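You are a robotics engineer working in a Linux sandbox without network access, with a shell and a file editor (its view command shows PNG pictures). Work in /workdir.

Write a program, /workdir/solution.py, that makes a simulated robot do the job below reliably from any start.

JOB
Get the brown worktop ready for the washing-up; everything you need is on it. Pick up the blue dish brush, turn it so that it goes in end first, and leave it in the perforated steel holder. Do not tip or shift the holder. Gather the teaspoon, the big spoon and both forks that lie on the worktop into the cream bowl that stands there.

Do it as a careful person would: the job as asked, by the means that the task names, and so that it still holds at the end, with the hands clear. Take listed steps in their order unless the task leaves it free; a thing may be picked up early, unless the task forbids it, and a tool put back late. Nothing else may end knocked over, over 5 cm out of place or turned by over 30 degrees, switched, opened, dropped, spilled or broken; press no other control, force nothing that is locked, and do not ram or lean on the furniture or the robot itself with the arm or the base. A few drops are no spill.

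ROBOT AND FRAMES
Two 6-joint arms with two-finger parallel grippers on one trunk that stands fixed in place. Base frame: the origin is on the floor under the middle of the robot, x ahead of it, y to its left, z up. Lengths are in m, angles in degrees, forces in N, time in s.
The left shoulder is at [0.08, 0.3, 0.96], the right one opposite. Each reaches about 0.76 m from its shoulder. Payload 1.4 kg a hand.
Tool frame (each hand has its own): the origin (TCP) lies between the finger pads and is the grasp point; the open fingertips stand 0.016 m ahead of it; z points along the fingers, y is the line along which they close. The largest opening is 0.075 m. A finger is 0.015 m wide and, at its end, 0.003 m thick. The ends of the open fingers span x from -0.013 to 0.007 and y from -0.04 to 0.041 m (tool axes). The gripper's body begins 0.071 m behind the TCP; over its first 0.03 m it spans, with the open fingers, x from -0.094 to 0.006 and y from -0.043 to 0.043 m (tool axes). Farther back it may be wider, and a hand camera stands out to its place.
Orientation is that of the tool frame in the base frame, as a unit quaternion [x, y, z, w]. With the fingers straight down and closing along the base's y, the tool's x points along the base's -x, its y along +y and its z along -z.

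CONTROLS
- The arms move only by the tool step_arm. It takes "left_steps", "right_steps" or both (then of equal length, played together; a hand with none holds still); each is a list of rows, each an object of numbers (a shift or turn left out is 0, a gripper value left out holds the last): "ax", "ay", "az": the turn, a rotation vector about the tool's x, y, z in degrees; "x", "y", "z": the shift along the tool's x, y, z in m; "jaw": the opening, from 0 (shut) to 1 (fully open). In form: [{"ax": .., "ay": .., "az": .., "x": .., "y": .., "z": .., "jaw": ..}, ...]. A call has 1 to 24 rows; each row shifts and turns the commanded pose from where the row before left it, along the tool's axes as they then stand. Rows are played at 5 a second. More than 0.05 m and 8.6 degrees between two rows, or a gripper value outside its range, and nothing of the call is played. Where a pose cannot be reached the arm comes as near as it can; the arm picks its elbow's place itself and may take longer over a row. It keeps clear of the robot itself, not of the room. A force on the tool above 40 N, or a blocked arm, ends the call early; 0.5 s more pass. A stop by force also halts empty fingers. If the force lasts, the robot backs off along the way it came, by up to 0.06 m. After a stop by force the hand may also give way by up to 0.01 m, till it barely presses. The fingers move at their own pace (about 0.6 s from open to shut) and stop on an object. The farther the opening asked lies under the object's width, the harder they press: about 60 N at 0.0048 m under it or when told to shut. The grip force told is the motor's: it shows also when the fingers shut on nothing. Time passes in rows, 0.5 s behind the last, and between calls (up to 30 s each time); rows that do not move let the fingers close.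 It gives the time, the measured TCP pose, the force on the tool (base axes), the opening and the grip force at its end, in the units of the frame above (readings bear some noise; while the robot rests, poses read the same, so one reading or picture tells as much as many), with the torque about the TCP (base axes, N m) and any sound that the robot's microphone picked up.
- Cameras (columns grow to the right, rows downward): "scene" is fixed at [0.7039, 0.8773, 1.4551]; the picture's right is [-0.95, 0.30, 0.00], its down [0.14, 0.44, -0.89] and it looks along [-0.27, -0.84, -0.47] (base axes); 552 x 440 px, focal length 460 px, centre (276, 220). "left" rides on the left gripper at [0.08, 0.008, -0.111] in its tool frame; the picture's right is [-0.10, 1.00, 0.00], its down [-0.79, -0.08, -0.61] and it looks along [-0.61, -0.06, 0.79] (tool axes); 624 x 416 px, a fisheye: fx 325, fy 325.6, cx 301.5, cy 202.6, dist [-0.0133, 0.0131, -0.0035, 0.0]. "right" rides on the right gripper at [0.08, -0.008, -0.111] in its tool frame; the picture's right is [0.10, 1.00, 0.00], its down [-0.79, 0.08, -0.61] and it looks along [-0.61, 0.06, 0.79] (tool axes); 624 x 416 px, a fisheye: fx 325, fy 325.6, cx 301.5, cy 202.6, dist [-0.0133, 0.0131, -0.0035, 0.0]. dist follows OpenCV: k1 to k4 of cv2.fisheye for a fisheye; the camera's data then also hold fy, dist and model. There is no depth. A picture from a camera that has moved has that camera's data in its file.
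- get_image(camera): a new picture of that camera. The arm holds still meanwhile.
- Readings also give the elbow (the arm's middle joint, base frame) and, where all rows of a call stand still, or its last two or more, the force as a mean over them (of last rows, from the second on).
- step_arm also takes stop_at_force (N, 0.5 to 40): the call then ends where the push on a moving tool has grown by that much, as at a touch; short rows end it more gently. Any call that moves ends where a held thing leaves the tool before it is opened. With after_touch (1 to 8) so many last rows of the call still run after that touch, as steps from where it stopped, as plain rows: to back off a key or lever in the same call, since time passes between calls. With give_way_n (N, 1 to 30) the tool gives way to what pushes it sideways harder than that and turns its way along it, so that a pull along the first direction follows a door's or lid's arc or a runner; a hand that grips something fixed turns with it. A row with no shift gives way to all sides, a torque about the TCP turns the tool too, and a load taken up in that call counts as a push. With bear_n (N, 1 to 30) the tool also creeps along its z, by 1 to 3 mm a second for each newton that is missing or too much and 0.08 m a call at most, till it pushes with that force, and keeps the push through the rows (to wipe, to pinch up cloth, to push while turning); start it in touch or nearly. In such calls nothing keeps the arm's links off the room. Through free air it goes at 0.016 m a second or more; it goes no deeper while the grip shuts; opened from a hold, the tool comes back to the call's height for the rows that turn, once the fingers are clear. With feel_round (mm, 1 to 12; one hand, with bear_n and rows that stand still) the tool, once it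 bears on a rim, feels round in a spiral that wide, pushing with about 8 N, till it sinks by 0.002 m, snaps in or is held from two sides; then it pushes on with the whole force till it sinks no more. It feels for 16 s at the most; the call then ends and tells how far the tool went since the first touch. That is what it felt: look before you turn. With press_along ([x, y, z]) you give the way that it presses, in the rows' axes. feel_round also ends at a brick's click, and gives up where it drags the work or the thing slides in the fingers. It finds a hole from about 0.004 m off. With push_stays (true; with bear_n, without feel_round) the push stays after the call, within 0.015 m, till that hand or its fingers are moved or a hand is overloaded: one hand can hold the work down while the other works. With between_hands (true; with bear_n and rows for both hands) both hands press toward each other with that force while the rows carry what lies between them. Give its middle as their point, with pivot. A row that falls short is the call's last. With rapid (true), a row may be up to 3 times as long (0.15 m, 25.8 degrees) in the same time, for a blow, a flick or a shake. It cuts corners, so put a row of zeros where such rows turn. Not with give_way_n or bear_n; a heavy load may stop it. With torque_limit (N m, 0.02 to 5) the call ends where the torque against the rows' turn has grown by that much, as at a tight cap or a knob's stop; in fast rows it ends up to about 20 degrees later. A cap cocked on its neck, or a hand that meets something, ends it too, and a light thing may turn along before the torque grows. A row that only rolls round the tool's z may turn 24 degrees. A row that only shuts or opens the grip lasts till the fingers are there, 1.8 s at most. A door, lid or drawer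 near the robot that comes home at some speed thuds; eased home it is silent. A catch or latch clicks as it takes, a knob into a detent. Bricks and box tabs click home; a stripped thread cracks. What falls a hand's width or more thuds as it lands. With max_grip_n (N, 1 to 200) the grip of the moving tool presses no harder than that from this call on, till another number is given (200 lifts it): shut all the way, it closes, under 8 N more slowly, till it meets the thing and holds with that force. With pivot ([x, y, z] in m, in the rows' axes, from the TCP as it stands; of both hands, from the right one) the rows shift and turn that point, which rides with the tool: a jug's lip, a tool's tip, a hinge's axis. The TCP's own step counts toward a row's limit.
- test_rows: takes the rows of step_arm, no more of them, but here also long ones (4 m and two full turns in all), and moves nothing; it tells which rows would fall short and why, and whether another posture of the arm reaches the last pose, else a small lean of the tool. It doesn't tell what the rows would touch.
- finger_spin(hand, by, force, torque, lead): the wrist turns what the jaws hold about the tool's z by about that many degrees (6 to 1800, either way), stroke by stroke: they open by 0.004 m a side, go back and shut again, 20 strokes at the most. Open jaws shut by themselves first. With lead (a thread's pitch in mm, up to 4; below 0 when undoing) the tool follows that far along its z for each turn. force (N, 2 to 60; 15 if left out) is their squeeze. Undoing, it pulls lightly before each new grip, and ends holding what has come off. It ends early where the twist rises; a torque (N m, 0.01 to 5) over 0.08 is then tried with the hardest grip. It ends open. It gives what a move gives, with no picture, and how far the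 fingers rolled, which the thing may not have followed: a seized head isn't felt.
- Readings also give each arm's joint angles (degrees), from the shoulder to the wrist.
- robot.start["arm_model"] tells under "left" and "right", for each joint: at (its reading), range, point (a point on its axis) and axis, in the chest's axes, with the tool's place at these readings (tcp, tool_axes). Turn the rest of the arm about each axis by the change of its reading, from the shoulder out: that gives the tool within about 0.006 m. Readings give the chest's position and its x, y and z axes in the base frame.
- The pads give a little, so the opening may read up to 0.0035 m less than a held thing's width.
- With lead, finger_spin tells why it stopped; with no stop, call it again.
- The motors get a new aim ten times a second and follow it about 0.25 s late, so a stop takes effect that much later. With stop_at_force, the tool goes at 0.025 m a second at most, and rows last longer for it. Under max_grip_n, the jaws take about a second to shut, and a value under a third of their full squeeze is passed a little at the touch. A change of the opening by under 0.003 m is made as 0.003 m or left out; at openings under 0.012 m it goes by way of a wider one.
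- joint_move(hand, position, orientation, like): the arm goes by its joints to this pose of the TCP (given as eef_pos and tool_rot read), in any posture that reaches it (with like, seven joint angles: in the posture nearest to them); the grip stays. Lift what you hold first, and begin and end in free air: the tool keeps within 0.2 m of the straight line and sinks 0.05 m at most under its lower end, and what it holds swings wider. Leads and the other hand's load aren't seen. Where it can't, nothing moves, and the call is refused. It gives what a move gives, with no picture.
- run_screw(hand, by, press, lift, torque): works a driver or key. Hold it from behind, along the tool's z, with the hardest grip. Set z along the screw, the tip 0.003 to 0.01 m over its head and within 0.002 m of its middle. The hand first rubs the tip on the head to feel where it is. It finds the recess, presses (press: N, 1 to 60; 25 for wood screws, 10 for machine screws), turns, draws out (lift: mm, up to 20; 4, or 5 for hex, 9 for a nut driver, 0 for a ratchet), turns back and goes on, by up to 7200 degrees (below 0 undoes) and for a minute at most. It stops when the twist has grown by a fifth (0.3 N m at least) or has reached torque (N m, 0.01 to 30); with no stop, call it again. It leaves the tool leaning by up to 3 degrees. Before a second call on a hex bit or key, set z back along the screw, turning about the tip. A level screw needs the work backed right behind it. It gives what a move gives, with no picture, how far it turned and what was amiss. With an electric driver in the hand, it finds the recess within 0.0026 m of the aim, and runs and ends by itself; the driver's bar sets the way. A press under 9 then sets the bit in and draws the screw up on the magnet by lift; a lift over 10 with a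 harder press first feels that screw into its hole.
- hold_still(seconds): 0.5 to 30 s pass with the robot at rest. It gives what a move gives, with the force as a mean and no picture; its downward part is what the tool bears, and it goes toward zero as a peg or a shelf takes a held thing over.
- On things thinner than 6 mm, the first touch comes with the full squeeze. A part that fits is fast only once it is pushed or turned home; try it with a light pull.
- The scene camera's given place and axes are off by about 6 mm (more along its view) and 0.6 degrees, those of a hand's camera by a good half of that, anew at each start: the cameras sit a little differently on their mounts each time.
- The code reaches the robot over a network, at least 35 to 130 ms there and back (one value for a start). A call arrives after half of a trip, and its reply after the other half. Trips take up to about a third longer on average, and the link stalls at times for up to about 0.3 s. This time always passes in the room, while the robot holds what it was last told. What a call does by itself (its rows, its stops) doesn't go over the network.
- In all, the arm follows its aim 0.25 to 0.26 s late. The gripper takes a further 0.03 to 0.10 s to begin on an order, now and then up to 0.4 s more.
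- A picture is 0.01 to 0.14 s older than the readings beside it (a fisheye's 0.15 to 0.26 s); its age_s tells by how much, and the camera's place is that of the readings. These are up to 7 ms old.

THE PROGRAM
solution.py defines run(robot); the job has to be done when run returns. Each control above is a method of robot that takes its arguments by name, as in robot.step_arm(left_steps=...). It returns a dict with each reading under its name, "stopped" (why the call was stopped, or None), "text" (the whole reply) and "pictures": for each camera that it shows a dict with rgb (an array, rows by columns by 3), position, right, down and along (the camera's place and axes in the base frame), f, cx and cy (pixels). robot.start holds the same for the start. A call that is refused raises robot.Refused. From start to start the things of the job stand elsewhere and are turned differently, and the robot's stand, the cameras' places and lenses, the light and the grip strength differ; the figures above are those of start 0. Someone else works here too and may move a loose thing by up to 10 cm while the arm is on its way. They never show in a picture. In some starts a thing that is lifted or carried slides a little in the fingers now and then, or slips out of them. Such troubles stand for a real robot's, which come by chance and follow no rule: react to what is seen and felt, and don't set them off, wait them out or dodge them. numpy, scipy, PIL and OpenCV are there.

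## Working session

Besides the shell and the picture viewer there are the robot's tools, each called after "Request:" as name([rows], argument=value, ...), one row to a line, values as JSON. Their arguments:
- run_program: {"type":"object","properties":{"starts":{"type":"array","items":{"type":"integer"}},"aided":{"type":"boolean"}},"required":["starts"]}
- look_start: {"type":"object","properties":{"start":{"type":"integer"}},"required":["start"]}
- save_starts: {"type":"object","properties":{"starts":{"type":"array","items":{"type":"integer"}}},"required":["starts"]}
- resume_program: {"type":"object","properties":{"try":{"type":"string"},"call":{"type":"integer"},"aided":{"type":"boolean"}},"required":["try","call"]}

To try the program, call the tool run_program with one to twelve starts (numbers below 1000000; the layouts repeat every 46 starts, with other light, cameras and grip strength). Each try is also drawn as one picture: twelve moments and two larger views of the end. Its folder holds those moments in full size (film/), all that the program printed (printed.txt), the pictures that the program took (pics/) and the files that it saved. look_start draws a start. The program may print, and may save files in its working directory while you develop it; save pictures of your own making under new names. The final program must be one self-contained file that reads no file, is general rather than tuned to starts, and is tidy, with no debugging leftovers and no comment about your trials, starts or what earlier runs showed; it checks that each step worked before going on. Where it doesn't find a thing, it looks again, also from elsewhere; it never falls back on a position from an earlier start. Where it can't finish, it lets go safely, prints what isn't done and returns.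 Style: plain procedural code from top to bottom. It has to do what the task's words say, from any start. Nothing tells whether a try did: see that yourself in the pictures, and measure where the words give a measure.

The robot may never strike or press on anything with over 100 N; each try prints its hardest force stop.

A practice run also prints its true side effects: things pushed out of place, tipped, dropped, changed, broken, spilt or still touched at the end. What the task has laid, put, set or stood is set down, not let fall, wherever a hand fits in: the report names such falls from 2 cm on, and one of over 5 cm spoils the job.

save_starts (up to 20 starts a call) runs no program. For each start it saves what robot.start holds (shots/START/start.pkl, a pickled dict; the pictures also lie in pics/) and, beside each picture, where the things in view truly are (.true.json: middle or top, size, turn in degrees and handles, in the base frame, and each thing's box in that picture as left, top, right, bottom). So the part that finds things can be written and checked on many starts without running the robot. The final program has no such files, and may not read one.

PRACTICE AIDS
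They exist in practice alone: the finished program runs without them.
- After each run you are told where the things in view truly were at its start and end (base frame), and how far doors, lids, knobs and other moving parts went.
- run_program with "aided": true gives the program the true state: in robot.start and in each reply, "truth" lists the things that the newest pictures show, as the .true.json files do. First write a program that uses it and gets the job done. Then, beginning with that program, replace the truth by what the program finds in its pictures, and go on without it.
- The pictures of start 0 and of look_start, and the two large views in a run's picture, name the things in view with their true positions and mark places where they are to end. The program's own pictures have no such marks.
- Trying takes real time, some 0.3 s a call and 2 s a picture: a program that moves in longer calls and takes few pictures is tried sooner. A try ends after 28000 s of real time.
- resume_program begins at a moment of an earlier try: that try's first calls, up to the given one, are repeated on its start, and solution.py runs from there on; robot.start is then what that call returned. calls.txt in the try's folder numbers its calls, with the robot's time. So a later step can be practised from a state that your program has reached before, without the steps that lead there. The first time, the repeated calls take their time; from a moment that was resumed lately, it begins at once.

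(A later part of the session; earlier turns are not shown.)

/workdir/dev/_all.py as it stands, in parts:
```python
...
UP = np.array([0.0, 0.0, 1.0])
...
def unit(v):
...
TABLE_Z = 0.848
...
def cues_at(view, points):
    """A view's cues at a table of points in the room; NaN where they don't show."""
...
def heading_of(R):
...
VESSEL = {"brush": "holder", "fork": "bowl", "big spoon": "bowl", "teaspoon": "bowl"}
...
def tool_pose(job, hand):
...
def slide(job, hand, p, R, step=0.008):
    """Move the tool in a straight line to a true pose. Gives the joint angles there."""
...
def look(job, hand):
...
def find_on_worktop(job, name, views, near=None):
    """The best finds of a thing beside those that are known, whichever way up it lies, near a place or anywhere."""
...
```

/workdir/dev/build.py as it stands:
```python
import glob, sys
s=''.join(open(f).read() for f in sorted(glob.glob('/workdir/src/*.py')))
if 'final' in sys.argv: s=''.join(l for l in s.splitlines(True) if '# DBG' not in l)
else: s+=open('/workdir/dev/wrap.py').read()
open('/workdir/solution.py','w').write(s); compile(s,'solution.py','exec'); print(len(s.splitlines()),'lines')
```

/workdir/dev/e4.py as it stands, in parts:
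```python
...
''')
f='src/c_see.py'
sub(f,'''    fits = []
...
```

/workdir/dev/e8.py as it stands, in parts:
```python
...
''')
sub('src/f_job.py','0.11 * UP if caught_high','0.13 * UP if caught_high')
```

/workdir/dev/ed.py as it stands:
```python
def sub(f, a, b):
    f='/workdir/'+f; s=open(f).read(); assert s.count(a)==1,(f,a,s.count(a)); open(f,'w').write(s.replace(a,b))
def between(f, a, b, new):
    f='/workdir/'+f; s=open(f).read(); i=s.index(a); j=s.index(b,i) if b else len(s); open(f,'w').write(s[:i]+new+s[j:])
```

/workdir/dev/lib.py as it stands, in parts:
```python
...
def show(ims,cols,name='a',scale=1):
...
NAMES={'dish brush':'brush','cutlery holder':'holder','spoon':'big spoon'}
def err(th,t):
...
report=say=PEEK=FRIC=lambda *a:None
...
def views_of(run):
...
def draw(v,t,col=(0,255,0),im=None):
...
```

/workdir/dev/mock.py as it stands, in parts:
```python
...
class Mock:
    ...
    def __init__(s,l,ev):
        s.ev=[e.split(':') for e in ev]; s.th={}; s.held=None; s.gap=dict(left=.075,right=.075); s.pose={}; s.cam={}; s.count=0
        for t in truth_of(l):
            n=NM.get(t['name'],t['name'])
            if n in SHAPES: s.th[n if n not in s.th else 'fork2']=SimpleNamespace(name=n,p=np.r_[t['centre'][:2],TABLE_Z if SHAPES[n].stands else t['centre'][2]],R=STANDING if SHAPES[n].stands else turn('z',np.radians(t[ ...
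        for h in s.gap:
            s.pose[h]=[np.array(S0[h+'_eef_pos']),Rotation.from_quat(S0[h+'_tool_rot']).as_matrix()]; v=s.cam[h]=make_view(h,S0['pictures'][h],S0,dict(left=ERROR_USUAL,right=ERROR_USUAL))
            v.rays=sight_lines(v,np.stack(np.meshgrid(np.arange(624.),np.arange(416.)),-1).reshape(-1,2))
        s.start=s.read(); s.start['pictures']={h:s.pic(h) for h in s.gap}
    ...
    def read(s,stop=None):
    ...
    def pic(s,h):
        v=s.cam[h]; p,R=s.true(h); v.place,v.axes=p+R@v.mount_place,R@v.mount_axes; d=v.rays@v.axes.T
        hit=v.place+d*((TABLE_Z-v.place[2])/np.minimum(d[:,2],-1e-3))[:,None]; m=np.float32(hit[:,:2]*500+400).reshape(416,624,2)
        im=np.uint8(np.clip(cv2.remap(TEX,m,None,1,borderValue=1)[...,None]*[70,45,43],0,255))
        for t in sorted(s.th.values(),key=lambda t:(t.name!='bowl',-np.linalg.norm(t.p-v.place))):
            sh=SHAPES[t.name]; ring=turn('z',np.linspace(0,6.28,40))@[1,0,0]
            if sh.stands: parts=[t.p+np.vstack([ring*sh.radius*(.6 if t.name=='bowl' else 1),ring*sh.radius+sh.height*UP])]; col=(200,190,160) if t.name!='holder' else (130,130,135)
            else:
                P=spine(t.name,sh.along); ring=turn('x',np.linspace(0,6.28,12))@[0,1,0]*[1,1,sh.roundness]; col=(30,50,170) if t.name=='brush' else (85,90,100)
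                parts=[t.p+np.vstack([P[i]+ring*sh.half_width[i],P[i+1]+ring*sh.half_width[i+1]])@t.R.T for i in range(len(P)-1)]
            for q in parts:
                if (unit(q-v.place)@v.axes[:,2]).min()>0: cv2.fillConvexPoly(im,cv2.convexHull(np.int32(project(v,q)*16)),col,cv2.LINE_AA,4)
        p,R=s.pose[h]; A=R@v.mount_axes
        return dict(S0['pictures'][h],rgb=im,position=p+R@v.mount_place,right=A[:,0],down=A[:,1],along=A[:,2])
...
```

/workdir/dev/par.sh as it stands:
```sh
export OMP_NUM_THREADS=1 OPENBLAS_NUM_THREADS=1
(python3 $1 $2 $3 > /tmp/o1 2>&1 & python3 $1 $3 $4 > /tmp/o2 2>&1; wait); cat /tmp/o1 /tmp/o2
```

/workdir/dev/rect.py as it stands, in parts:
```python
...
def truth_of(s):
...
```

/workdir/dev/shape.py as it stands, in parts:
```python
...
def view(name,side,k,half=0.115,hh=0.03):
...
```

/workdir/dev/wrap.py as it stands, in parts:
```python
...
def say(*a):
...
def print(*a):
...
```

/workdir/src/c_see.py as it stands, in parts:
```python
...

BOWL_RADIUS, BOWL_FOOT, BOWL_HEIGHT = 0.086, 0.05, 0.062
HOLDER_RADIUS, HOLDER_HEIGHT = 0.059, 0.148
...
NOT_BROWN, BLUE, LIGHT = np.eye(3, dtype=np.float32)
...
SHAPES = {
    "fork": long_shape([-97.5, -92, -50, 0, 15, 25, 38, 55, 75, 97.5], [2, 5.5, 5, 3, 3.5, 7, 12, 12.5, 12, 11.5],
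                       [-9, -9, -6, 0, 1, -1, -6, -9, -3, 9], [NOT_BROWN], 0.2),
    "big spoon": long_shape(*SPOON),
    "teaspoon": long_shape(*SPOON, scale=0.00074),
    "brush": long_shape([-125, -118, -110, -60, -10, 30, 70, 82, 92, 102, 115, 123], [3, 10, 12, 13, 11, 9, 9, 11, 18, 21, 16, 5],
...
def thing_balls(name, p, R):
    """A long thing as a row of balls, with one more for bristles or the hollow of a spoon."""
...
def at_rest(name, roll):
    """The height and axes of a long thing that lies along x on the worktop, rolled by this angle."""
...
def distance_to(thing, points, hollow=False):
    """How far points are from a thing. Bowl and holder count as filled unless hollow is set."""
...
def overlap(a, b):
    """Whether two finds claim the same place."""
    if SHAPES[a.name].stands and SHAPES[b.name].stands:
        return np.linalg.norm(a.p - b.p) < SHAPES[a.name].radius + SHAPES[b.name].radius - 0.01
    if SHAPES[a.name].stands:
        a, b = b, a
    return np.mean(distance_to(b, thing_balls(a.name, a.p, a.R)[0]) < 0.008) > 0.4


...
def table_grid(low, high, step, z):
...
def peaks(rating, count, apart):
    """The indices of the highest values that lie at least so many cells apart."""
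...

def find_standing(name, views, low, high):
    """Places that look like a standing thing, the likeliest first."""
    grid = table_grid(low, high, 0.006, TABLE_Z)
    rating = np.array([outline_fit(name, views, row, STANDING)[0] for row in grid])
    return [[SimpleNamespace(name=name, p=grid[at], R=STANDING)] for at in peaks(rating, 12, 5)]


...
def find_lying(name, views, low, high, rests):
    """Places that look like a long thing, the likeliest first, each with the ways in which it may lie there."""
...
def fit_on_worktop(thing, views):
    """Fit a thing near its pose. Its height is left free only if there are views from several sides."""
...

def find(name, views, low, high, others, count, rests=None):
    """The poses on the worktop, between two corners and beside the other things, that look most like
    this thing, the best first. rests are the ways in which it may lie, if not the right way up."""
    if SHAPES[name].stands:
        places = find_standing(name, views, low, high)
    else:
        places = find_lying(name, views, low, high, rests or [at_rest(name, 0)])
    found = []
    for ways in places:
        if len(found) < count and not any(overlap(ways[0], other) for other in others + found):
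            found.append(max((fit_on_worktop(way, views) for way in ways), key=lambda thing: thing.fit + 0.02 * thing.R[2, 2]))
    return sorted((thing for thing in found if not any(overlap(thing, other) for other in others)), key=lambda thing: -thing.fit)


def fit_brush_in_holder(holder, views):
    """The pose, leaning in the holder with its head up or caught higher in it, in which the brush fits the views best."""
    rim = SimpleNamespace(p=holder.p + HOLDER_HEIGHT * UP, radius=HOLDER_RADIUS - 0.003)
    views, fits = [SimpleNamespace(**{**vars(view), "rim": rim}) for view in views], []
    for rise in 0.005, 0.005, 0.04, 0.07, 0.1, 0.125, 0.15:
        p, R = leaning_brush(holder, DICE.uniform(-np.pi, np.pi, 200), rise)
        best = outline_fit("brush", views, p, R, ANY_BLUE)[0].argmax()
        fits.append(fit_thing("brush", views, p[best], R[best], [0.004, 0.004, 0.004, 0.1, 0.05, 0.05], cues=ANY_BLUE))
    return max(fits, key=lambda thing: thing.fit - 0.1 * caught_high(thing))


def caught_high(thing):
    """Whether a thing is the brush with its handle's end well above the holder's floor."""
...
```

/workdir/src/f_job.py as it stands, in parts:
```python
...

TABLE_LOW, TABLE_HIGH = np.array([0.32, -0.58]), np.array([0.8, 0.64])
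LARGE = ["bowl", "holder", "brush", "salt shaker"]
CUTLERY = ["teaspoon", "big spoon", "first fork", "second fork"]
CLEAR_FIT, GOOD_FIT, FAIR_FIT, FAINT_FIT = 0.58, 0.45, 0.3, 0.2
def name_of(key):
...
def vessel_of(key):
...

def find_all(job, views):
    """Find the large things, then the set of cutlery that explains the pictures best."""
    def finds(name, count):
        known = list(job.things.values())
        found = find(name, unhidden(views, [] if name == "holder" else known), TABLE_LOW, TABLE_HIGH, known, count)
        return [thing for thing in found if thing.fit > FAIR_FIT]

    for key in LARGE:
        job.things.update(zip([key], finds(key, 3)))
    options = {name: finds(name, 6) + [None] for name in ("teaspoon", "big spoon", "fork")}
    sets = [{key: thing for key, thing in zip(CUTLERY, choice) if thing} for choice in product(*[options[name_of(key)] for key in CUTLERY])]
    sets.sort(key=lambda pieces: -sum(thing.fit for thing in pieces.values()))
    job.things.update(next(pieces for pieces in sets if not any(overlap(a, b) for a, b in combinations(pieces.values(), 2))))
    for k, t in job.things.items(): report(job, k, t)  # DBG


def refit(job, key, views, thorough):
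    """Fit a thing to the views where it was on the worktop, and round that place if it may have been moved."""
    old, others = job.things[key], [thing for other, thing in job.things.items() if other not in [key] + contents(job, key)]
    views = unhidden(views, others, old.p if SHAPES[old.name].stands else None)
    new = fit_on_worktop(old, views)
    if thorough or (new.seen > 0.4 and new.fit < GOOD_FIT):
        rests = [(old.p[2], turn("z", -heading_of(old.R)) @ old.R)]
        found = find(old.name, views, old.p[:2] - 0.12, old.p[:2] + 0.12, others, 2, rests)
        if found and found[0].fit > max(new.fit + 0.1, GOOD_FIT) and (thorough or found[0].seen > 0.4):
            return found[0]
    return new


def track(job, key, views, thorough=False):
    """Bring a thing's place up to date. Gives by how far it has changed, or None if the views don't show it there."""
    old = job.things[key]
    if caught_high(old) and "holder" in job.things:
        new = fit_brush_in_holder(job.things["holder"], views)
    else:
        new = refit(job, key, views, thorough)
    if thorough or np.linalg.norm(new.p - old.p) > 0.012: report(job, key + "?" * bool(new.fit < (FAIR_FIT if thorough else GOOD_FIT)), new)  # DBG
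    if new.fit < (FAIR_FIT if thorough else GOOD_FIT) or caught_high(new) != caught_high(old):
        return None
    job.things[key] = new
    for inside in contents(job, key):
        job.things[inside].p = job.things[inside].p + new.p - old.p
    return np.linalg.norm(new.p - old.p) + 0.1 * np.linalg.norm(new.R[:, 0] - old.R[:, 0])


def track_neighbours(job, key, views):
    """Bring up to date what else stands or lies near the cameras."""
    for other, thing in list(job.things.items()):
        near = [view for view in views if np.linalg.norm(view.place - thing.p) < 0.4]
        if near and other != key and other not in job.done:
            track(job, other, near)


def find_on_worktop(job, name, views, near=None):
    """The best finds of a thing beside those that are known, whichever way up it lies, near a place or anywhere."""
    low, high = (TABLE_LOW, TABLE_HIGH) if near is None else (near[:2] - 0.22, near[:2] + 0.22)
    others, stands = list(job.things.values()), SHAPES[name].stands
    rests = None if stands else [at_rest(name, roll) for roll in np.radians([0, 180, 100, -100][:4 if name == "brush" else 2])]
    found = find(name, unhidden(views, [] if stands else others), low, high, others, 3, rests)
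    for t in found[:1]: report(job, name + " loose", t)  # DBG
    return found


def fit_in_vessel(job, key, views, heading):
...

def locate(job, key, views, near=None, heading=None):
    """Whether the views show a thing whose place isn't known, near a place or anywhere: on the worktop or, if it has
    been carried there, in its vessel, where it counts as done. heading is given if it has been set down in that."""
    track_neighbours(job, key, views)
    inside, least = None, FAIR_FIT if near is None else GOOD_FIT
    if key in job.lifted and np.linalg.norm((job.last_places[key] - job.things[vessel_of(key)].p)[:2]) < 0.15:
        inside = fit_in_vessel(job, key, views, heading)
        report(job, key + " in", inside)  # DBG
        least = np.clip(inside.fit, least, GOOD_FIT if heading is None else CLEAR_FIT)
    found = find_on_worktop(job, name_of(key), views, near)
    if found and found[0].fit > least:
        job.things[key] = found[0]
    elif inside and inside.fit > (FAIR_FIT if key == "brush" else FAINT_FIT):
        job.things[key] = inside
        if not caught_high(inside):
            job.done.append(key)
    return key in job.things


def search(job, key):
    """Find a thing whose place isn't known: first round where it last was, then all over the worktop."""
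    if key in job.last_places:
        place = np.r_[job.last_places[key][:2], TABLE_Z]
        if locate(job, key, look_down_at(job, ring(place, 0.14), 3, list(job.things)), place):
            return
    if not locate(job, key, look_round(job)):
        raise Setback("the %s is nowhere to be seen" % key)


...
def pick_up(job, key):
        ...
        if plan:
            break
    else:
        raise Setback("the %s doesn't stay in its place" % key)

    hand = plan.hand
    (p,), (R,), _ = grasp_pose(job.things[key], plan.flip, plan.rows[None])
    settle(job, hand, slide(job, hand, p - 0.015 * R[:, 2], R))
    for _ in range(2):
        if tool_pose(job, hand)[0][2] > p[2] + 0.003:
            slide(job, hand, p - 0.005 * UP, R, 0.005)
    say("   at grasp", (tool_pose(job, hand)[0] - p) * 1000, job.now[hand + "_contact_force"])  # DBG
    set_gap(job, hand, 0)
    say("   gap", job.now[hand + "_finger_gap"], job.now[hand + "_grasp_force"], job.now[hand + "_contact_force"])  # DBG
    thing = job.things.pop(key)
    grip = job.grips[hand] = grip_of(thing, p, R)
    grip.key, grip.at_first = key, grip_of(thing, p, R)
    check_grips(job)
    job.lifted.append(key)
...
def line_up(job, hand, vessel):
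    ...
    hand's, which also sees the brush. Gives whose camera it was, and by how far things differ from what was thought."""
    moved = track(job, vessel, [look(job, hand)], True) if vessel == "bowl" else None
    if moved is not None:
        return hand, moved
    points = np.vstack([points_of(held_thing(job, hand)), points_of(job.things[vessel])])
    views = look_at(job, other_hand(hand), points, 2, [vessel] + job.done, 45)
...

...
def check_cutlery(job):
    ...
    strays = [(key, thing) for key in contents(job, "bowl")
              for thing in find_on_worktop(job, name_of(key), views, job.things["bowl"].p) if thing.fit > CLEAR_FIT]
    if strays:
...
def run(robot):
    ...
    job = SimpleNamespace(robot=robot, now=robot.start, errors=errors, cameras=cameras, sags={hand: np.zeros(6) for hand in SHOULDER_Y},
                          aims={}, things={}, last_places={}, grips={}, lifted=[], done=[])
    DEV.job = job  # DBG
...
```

View /workdir/view/a.png

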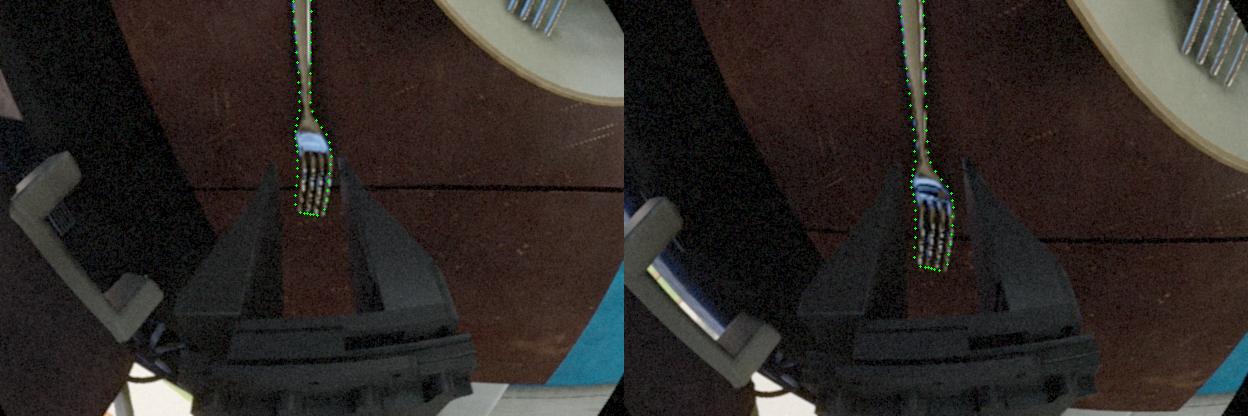

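```bash
cd /workdir/dev && cat > t_gr2.py <<'E'
import glob,re,numpy as np
rows=[]
for d in sorted(glob.glob('/workdir/runs/01[489]_*')):
    L=open(d+'/log.txt').read().split('\n'); plan=None
    for i,l in enumerate(L):
        if l.startswith('   plan '): plan=l.split()[1]
        if 'at grasp' in l:
            a,b=re.findall(r'\[(.*?)\]',l); rows.append((plan=='brush',float(a.split()[2]),float(b.split(',')[2]),float(L[i+1].split()[1])))
A=np.array(rows)
for br in 0,1:
  for lo,hi in (-9,-5),(-5,-3.5),(-3.5,-2),(-2,0),(0,4):
    B=A[(A[:,0]==br)&(A[:,1]>=lo)&(A[:,1]<hi)]
    if len(B): print(br,lo,hi,len(B),'Fz mean %.1f max %.1f'%(B[:,2].mean(),B[:,2].max()))
E
python3 t_gr2.py
```

```text
0 -9 -5 7 Fz mean 1.7 max 3.4
0 -5 -3.5 31 Fz mean 2.0 max 5.0
0 -3.5 -2 46 Fz mean 2.8 max 7.4
0 -2 0 33 Fz mean 4.1 max 7.1
0 0 4 20 Fz mean 4.1 max 8.1
1 -9 -5 13 Fz mean 0.9 max 2.9
1 -5 -3.5 10 Fz mean 1.5 max 2.6
1 -3.5 -2 2 Fz mean 1.3 max 2.0
1 -2 0 6 Fz mean 0.8 max 2.7
1 0 4 4 Fz mean 0.3 max 2.9
```

```bash
cd /workdir/dev && python3 - <<'E'
from ed import *
sub('src/c_see.py','''    return np.mean(distance_to(b, thing_balls(a.name, a.p, a.R)[0]) < 0.008) > 0.4
''','''    distances = distance_to(b, thing_balls(a.name, a.p, a.R)[0])
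    return np.mean(distances < 0.008) > 0.4 or distances.min() < -0.015
''')
sub('src/c_see.py','''def find_standing(''','''def find_worktop(views):
    """The worktop's near right and far left corner, found from its front edge and its two ends."""
    step, border = 0.003, 5
    grid = table_grid([0.22, -0.8], [0.7, 0.8], step, TABLE_Z)
    brown = np.tanh(sum(np.sign(np.nan_to_num(0.8 - cues_at(view, grid) @ NOT_BROWN)) for view in views))
    pattern = np.pad(np.ones((50, round(WORKTOP_SIZE[1] / step)), np.float32), [(border, 0), (border, border)], constant_values=-1)
    (i, j), = peaks(cv2.matchTemplate(np.float32(brown), pattern, cv2.TM_CCORR), 1, 0)
    near_right = grid[i + border, j + border, :2]
    return near_right, near_right + WORKTOP_SIZE


def find_standing(''')
sub('src/c_see.py','''BOWL_RADIUS, BOWL_FOOT,''','''WORKTOP_SIZE = np.array([0.42, 0.945])
BOWL_RADIUS, BOWL_FOOT,''')
between('src/c_see.py','def find(name, views','def fit_brush_in_holder','''def find(name, views, area, others, count, rests=None):
    """The poses on the worktop, between the area's two corners and beside the other things, that look most
    like this thing, the best first. rests are the ways in which it may lie, if not the right way up."""
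    def free(thing):
        return (np.abs(np.clip(thing.p[:2], *area) - thing.p[:2]) < 0.003).all() and not any(overlap(thing, other) for other in others)

    places = find_standing(name, views, *area) if SHAPES[name].stands else find_lying(name, views, *area, rests or [at_rest(name, 0)])
    found = []
    for ways in places:
        if len(found) < count and free(ways[0]) and not any(overlap(ways[0], other) for other in found):
            found.append(max((fit_on_worktop(way, views) for way in ways), key=lambda thing: thing.fit + 0.02 * thing.R[2, 2]))
    return sorted(filter(free, found), key=lambda thing: -thing.fit)


''')
sub('src/f_job.py','''TABLE_LOW, TABLE_HIGH = np.array([0.32, -0.58]), np.array([0.8, 0.64])
''','')
sub('src/f_job.py','''def find_all(job, views):
    """Find the large things, then the set of cutlery that explains the pictures best."""''','''def area(job, near=None, reach=0.22):
    """Two corners of the part of the worktop round a place, or of all of it. The bright rail along its edge is left out."""
    low, high = job.worktop[0] + 0.008, job.worktop[1] - 0.004
    if near is None:
        return low, high
    middle = np.clip(near[:2], low, high)
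    return np.maximum(middle - reach, low), np.minimum(middle + reach, high)


def find_all(job, views):
    """Find the worktop, the large things, and then the set of cutlery that explains the pictures best."""''')
sub('src/f_job.py','known), TABLE_LOW, TABLE_HIGH, known, count)','known), area(job), known, count)')
sub('src/f_job.py','''    for key in LARGE:
        job.things.update(''','''    job.worktop = find_worktop(views)
    say("   worktop", *job.worktop)  # DBG
    for key in LARGE:
        job.things.update(''')
sub('src/f_job.py','find(old.name, views, old.p[:2] - 0.12, old.p[:2] + 0.12, others, 2, rests)','find(old.name, views, area(job, old.p, 0.12), others, 2, rests)')
sub('src/f_job.py','''    low, high = (TABLE_LOW, TABLE_HIGH) if near is None else (near[:2] - 0.22, near[:2] + 0.22)
''','')
sub('src/f_job.py','else others), low, high, others, 3, rests)','else others), area(job, near), others, 3, rests)')
sub('src/f_job.py','''    old = job.things[key]
    if caught_high(old) and''','''    old = job.things[key]
    if key == "bowl":
        # Seen from as low as its rim, the bowl's outline says little about where it stands.
        views = [view for view in views if unit(view.place - old.p - BOWL_HEIGHT * UP)[2] > 0.26]
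    if not views:
        return None
    if caught_high(old) and''')
sub('src/f_job.py','''        if near and other != key and other not in job.done:
            track(job, other, near)''','''        if other != key and other not in job.done:
            track(job, other, near)''')
sub('src/f_job.py','''    moved = track(job, vessel, [look(job, hand)], True) if vessel == "bowl" else None
    if moved is not None:
        return hand, moved
''','''    moved = track(job, vessel, [look(job, hand)], True) if vessel == "bowl" else None
    if moved is not None and job.things[vessel].fit > (GOOD_FIT if moved < 0.02 else CLEAR_FIT):
        return hand, moved
''')
sub('src/f_job.py','''    for _ in range(2):
        if tool_pose(job, hand)[0][2] > p[2] + 0.003:
            slide(job, hand, p - 0.005 * UP, R, 0.005)
''','''    # The soft arm aims below the grasp, so that for flat things the fingertips keep to the worktop as they close.
    below = 0.005 if key == "brush" else 0.008 + 0.015 * abs(R[2, 1])
    for _ in range(2):
        if tool_pose(job, hand)[0][2] > p[2] + 0.003:
            slide(job, hand, p - below * UP, R, 0.005)
''')
sub('src/f_job.py','aims={}, things={},','aims={}, worktop=None, things={},')
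E
cat > t_wt.py <<'E'
from lib import *
import re
RS=sorted(os.path.basename(d) for d in glob.glob('/workdir/runs/01[3489]_*'))[int(sys.argv[1]):int(sys.argv[2])]
for run in RS:
    V,st,C=views_of(run); vs=[V[i] for i in sorted(V) if i<=60]; job=SimpleNamespace(things={},done=[]); find_all(job,vs)
    th=truth_of(int(run.split('start')[1])%46); d=[t for t in th if t['name']=='cutlery drawer']
    e=max(np.linalg.norm(err(th,t)[:2]) for t in job.things.values())
    print(run,'edge err',((job.worktop[0]-d[0]['centre'][:2])*1e3).round() if d else job.worktop[0],len(job.things),'max err %.0f'%e,'min fit %.2f'%min(t.fit for t in job.things.values()),flush=True)
E
time bash par.sh t_wt.py 0 20 40
```

```text
013_start50 edge err [ 0.34 -0.37] 8 max err 9 min fit 0.57
013_start52 edge err [ 0.39 -0.47] 8 max err 10 min fit 0.60
013_start53 edge err [ 0.34 -0.47] 8 max err 6 min fit 0.63
013_start56 edge err [ 0.55 -0.23] 4 max err 454 min fit 0.41
013_start57 edge err [ 0.34 -0.42] 8 max err 9 min fit 0.66
013_start60 edge err [ 0.55 -0.27] 3 max err 119 min fit 0.34
013_start61 edge err [ 0.39 -0.47] 8 max err 7 min fit 0.67
013_start63 edge err [ 0.34 -0.42] 8 max err 7 min fit 0.61
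014_start17 edge err [ 0.34 -0.42] 8 max err 5 min fit 0.64
014_start18 edge err [ 0.38 -0.42] 8 max err 10 min fit 0.58
014_start2 edge err [ 0.55 -0.42] 4 max err 6 min fit 0.70
014_start23 edge err [ 0.39 -0.52] 8 max err 6 min fit 0.62
014_start32 edge err [ 0.55 -0.43] 4 max err 385 min fit 0.34
014_start4 edge err [ 0.34 -0.37] 8 max err 8 min fit 0.58
014_start52 edge err [ 0.39 -0.47] 8 max err 11 min fit 0.62
014_start53 edge err [ 0.33 -0.47] 8 max err 7 min fit 0.64
018_start113 edge err [ 0.52 -0.39] 2 max err 6 min fit 0.75
018_start114 edge err [ 0.34 -0.37] 8 max err 7 min fit 0.63
018_start115 edge err [ 0.39 -0.52] 8 max err 6 min fit 0.49
018_start116 edge err [ 0.39 -0.47] 8 max err 5 min fit 0.57
018_start118 edge err [ 0.55 -0.47] 3 max err 4 min fit 0.62
018_start122 edge err [ 0.52 -0.46] 6 max err 505 min fit 0.30
018_start126 edge err [ 0.34 -0.47] 8 max err 8 min fit 0.52
018_start127 edge err [ 0.54 -0.42] 3 max err 357 min fit 0.30
018_start135 edge err [ 0.53 -0.42] 6 max err 410 min fit 0.41
018_start92 edge err [ 0.39 -0.47] 8 max err 10 min fit 0.67
018_start94 edge err [ 0.55 -0.38] 3 max err 7 min fit 0.69
019_start126 edge err [ 0.34 -0.47] 8 max err 9 min fit 0.51
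019_start146 edge err [ 0.49 -0.37] 5 max err 584 min fit 0.50
019_start147 edge err [ 0.34 -0.37] 8 max err 7 min fit 0.70
019_start150 edge err [ 0.34 -0.47] 8 max err 8 min fit 0.68
019_start154 edge err [ 0.39 -0.32] 8 max err 6 min fit 0.66
019_start157 edge err [ 0.34 -0.52] 8 max err 5 min fit 0.61
019_start158 edge err [ 0.34 -0.47] 8 max err 5 min fit 0.62
019_start163 edge err [ 0.33 -0.47] 8 max err 9 min fit 0.69
019_start165 edge err [ 0.34 -0.42] 8 max err 7 min fit 0.51
019_start167 edge err [ 0.52 -0.42] 4 max err 7 min fit 0.66
019_start169 edge err [ 0.39 -0.52] 8 max err 8 min fit 0.49
019_start171 edge err [ 0.55 -0.41] 5 max err 445 min fit 0.33
real	5m29.071s
user	10m31.811s
sys	0m3.092s
```

```bash
cd /workdir/dev && python3 - <<'E'
from ed import *
between('src/c_see.py','    pattern = np.pad(np.ones((50','    near_right = grid','''    pattern = np.zeros((60, round(WORKTOP_SIZE[1] / step) - 2 * border), np.float32)
    for wanted in 1, -1:
        pattern = np.pad(pattern, [(border, 0), (border, border)], constant_values=wanted)
    (i, j), = peaks(cv2.matchTemplate(np.float32(brown), pattern, cv2.TM_CCORR), 1, 0)
''')
E
cat > t_wt2.py <<'E'
from lib import *
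RS=sorted(os.path.basename(d) for d in glob.glob('/workdir/runs/01[3489]_*'))[int(sys.argv[1]):int(sys.argv[2])]
s=''
for run in RS:
    V,st,C=views_of(run); vs=[V[i] for i in sorted(V) if i<=60]; c=find_worktop(vs)[0]*1e3
    s+='%d,%d '%(c[0],c[1])
print(s)
E
time bash par.sh t_wt2.py 0 20 40
```

```text
337,-370 385,-472 337,-469 286,-472 337,-418 337,-520 385,-472 337,-424 337,-421 382,-421 385,-421 385,-517 388,-469 337,-370 385,-472 334,-469 340,-421 337,-373 385,-520 388,-472 
340,-469 334,-469 337,-469 334,-418 388,-421 385,-472 385,-421 337,-469 337,-373 337,-370 337,-469 385,-322 337,-523 337,-466 334,-469 337,-418 334,-421 388,-520 385,-424 
real	0m17.891s
user	0m29.482s
sys	0m1.951s
```

```bash
cd /workdir/dev && cat > t_loose.py <<'E'
from lib import *
RS=sorted(os.path.basename(d) for d in glob.glob('/workdir/runs/01[489]_*'))[int(sys.argv[1]):int(sys.argv[2])]
for run in RS:
    V,st,C=views_of(run); job=SimpleNamespace(worktop=find_worktop([V[i] for i in sorted(V) if i<=60])); s=run[4:]+' '; seen=set()
    for n,k,t,th,done in st['reports']:
        if k.endswith('loose') and t.fit>.36 and (n,k) not in seen:
            seen.add((n,k)); job.things=th; vs=[V[i] for i in sorted(V) if n-9<=i<=n][-3:]
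            f=find_on_worktop(job,t.name,vs,t.p if t.fit>.7 else th[VESSEL[t.name]].p if np.linalg.norm(t.p-th[VESSEL[t.name]].p)<.25 else t.p)
            s+=f'| {n} {t.name[:5]} {t.fit:.2f}>{f[0].fit if f else 0:.2f} '+('' if f and np.linalg.norm(f[0].p-t.p)<.015 else 'x ')
    if seen: print(s,flush=True)
E
time bash par.sh t_loose.py 0 20 40; python3 -c "
from lib import *
print([(t['name'],t['centre']) for t in truth_of(10) if 'drawer' in t['name'] or 'sliding' in t['name']][:3])
print(sorted({round(min(t['centre'][0] for t in truth_of(l) if NAMES.get(t['name'],t['name']) in SHAPES and t['centre'][2]>.8),2) for l in range(46) if l!=28}))"
```

```text
start17 | 135 teasp 0.45>0.44 | 265 fork 0.81>0.81 
start2 | 103 brush 0.87>0.87 | 181 brush 0.91>0.91 | 241 brush 0.60>0.61 | 342 teasp 0.40>0.22 x | 415 fork 0.39>0.17 x 
start23 | 135 brush 0.89>0.89 | 224 teasp 0.82>0.81 
start32 | 247 fork 0.87>0.87 
start52 | 140 teasp 0.73>0.73 
start113 | 130 teasp 0.41>0.26 x | 248 teasp 0.54>0.13 x | 248 big s 0.41>0.17 x | 248 fork 0.49>0.14 x 
start115 | 106 brush 0.47>0.08 x 
start116 | 213 fork 0.45>0.20 x 
start126 | 132 teasp 0.76>0.76 | 223 fork 0.57>0.57 
start127 | 131 teasp 0.41>0.11 x | 173 big s 0.38>0.16 x | 239 fork 0.41>0.15 x 
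start135 | 207 fork 0.47>0.10 x 
start94 | 166 big s 0.46>0.20 x | 203 fork 0.43>0.23 x | 236 fork 0.39>0.15 x 
start146 | 129 teasp 0.45>0.13 x | 163 big s 0.48>0.19 x | 222 fork 0.89>0.89 | 255 fork 0.40>0.19 x 
start147 | 231 fork 0.86>0.86 
start150 | 225 fork 0.57>0.57 
start154 | 168 big s 0.49>0.17 x | 199 fork 0.45>0.10 x 
start157 | 83 brush 0.91>0.90 | 150 teasp 0.84>0.84 | 178 teasp 0.83>0.83 | 321 teasp 0.40>0.20 x 
start165 | 224 fork 0.73>0.73 
start167 | 129 teasp 0.46>0.19 x | 162 big s 0.43>0.12 x | 195 fork 0.46>0.13 x | 229 fork 0.45>0.07 x | 235 teasp 0.50>0.07 x | 235 big s 0.42>0.16 x | 235 fork 0.39>0.17 x 
start169 | 87 brush 0.58>0.70 x | 126 brush 0.76>0.76 | 237 big s 0.60>0.21 x | 266 big s 0.46>0.09 x | 350 fork 0.58>0.22 x 
start171 | 108 brush 0.38>0.16 x | 140 teasp 0.51>0.10 x | 167 teasp 0.37>0.11 x | 199 big s 0.49>0.17 x | 330 fork 0.85>0.85 | 366 fork 0.53>0.35 x 
[]
[0.35, 0.38, 0.39, 0.4, 0.41, 0.42, 0.43, 0.44, 0.45, 0.46, 0.47, 0.48]
real	0m39.478s
user	1m13.305s
sys	0m1.285s
```

```bash
cd /workdir/dev && python3 - <<'E'
from ed import *
between('src/f_job.py','def locate(','def search(','''def locate(job, key, views, near=None, heading=None):
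    """Whether the views show a thing whose place isn't known, near a place or anywhere: on the worktop or, if it has
    been carried there, in its vessel, where it counts as done. heading is given if it has been set down in that."""
    track_neighbours(job, key, views)
    found = find_on_worktop(job, name_of(key), views, near)
    if found and found[0].fit > (FAIR_FIT if heading is None else GOOD_FIT):
        job.things[key] = found[0]
    elif key in job.lifted and np.linalg.norm((job.last_places[key] - job.things[vessel_of(key)].p)[:2]) < 0.15:
        inside = fit_in_vessel(job, key, views, heading)
        report(job, key + " in", inside)  # DBG
        if inside.fit > (FAIR_FIT if key == "brush" else FAINT_FIT):
            job.things[key] = inside
            if not caught_high(inside):
                job.done.append(key)
    return key in job.things


''')
sub('src/f_job.py','job.things["bowl"].p) if thing.fit > CLEAR_FIT]','job.things["bowl"].p) if thing.fit > GOOD_FIT]')
E
cat > t_one.py <<'E'
from lib import *
V,st,C=views_of('019_start171'); job=SimpleNamespace(worktop=find_worktop([V[i] for i in sorted(V) if i<=60]))
n,k,t,th,done=[r for r in st['reports'] if r[0]==366][-1]; job.things=th; vs=[V[i] for i in sorted(V) if n-9<=i<=n][-2:]
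f=find_on_worktop(job,'fork',vs,th['bowl'].p)[0]; print(f.p,f.fit,f.seen,np.degrees(heading_of(f.R)))
show([draw(v,f,(255,0,0)) for v in vs],2)
E
python3 t_one.py; sed -i "s/print(run,'edge err'.*/if len(job.things)<8 or e>11: print(run,len(job.things),e)/" t_wt.py; time bash par.sh t_wt.py 0 20 40
```

```text
[ 0.39 -0.03  0.86] 0.23109798638791204 0.2976087541380114 79.62517016807975
real	5m49.759s
user	10m40.069s
sys	0m3.326s
```

View /workdir/view/a.png

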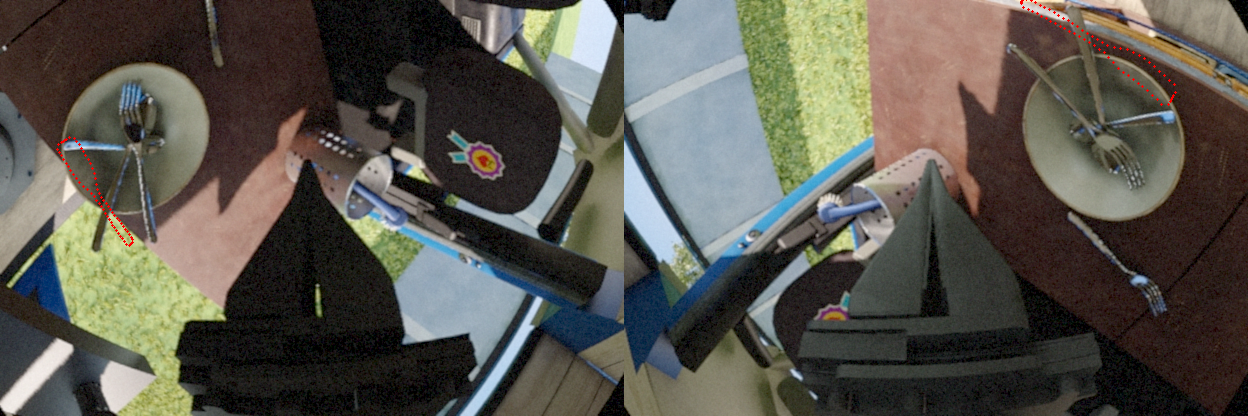

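```bash
cd /workdir && python3 dev/build.py && export OMP_NUM_THREADS=1 && sed -i 's/^        im=np.uint8(np.clip(cv2.remap(TEX,m,None,1,borderValue=1)\[...,None\]\*\[70,45,43\],0,255))/&\n        hh=hit.reshape(416,624,3); im[(hh[...,0]<s.x0)|(hh[...,1]<s.y0)|(hh[...,1]>s.y0+.945)]=150/' dev/mock.py && sed -i 's/^        for h in s.gap:$/        s.x0=min(t.p[0] for t in s.th.values())-.06; s.y0=min(t.p[1] for t in s.th.values())-.04\n&/' dev/mock.py && (python3 dev/mock.py 8 slip:fork:12 > /tmp/m1 2>&1 & python3 dev/mock.py 27 slip:teaspoon:16 move:bowl:0.03:0.05 > /tmp/m2 2>&1; wait); tail -n 8 /tmp/m1 /tmp/m2; grep worktop /tmp/mock8/log.txt
```

```text
1540 lines
==> /tmp/m1 <==
[173] EVENT ['slip', 'fork', '12']
[174] Setback: the first fork isn't in the fingers.
[253] calls 253 real 92 s cpu 88
[253] {'brush': 30, 'teaspoon': 7, 'big spoon': 20, 'fork': 24, 'fork2': 20}

==> /tmp/m2 <==
[112] EVENT ['slip', 'teaspoon', '16']
[113] Setback: the teaspoon isn't in the fingers.
[133] EVENT ['move', 'bowl', '0.03', '0.05']
[256] calls 256 real 94 s cpu 90
[256] {'brush': 30, 'teaspoon': 7, 'big spoon': 18, 'fork': 5, 'fork2': 20}
   worktop [ 0.36 -0.35] [0.78 0.6 ]
```

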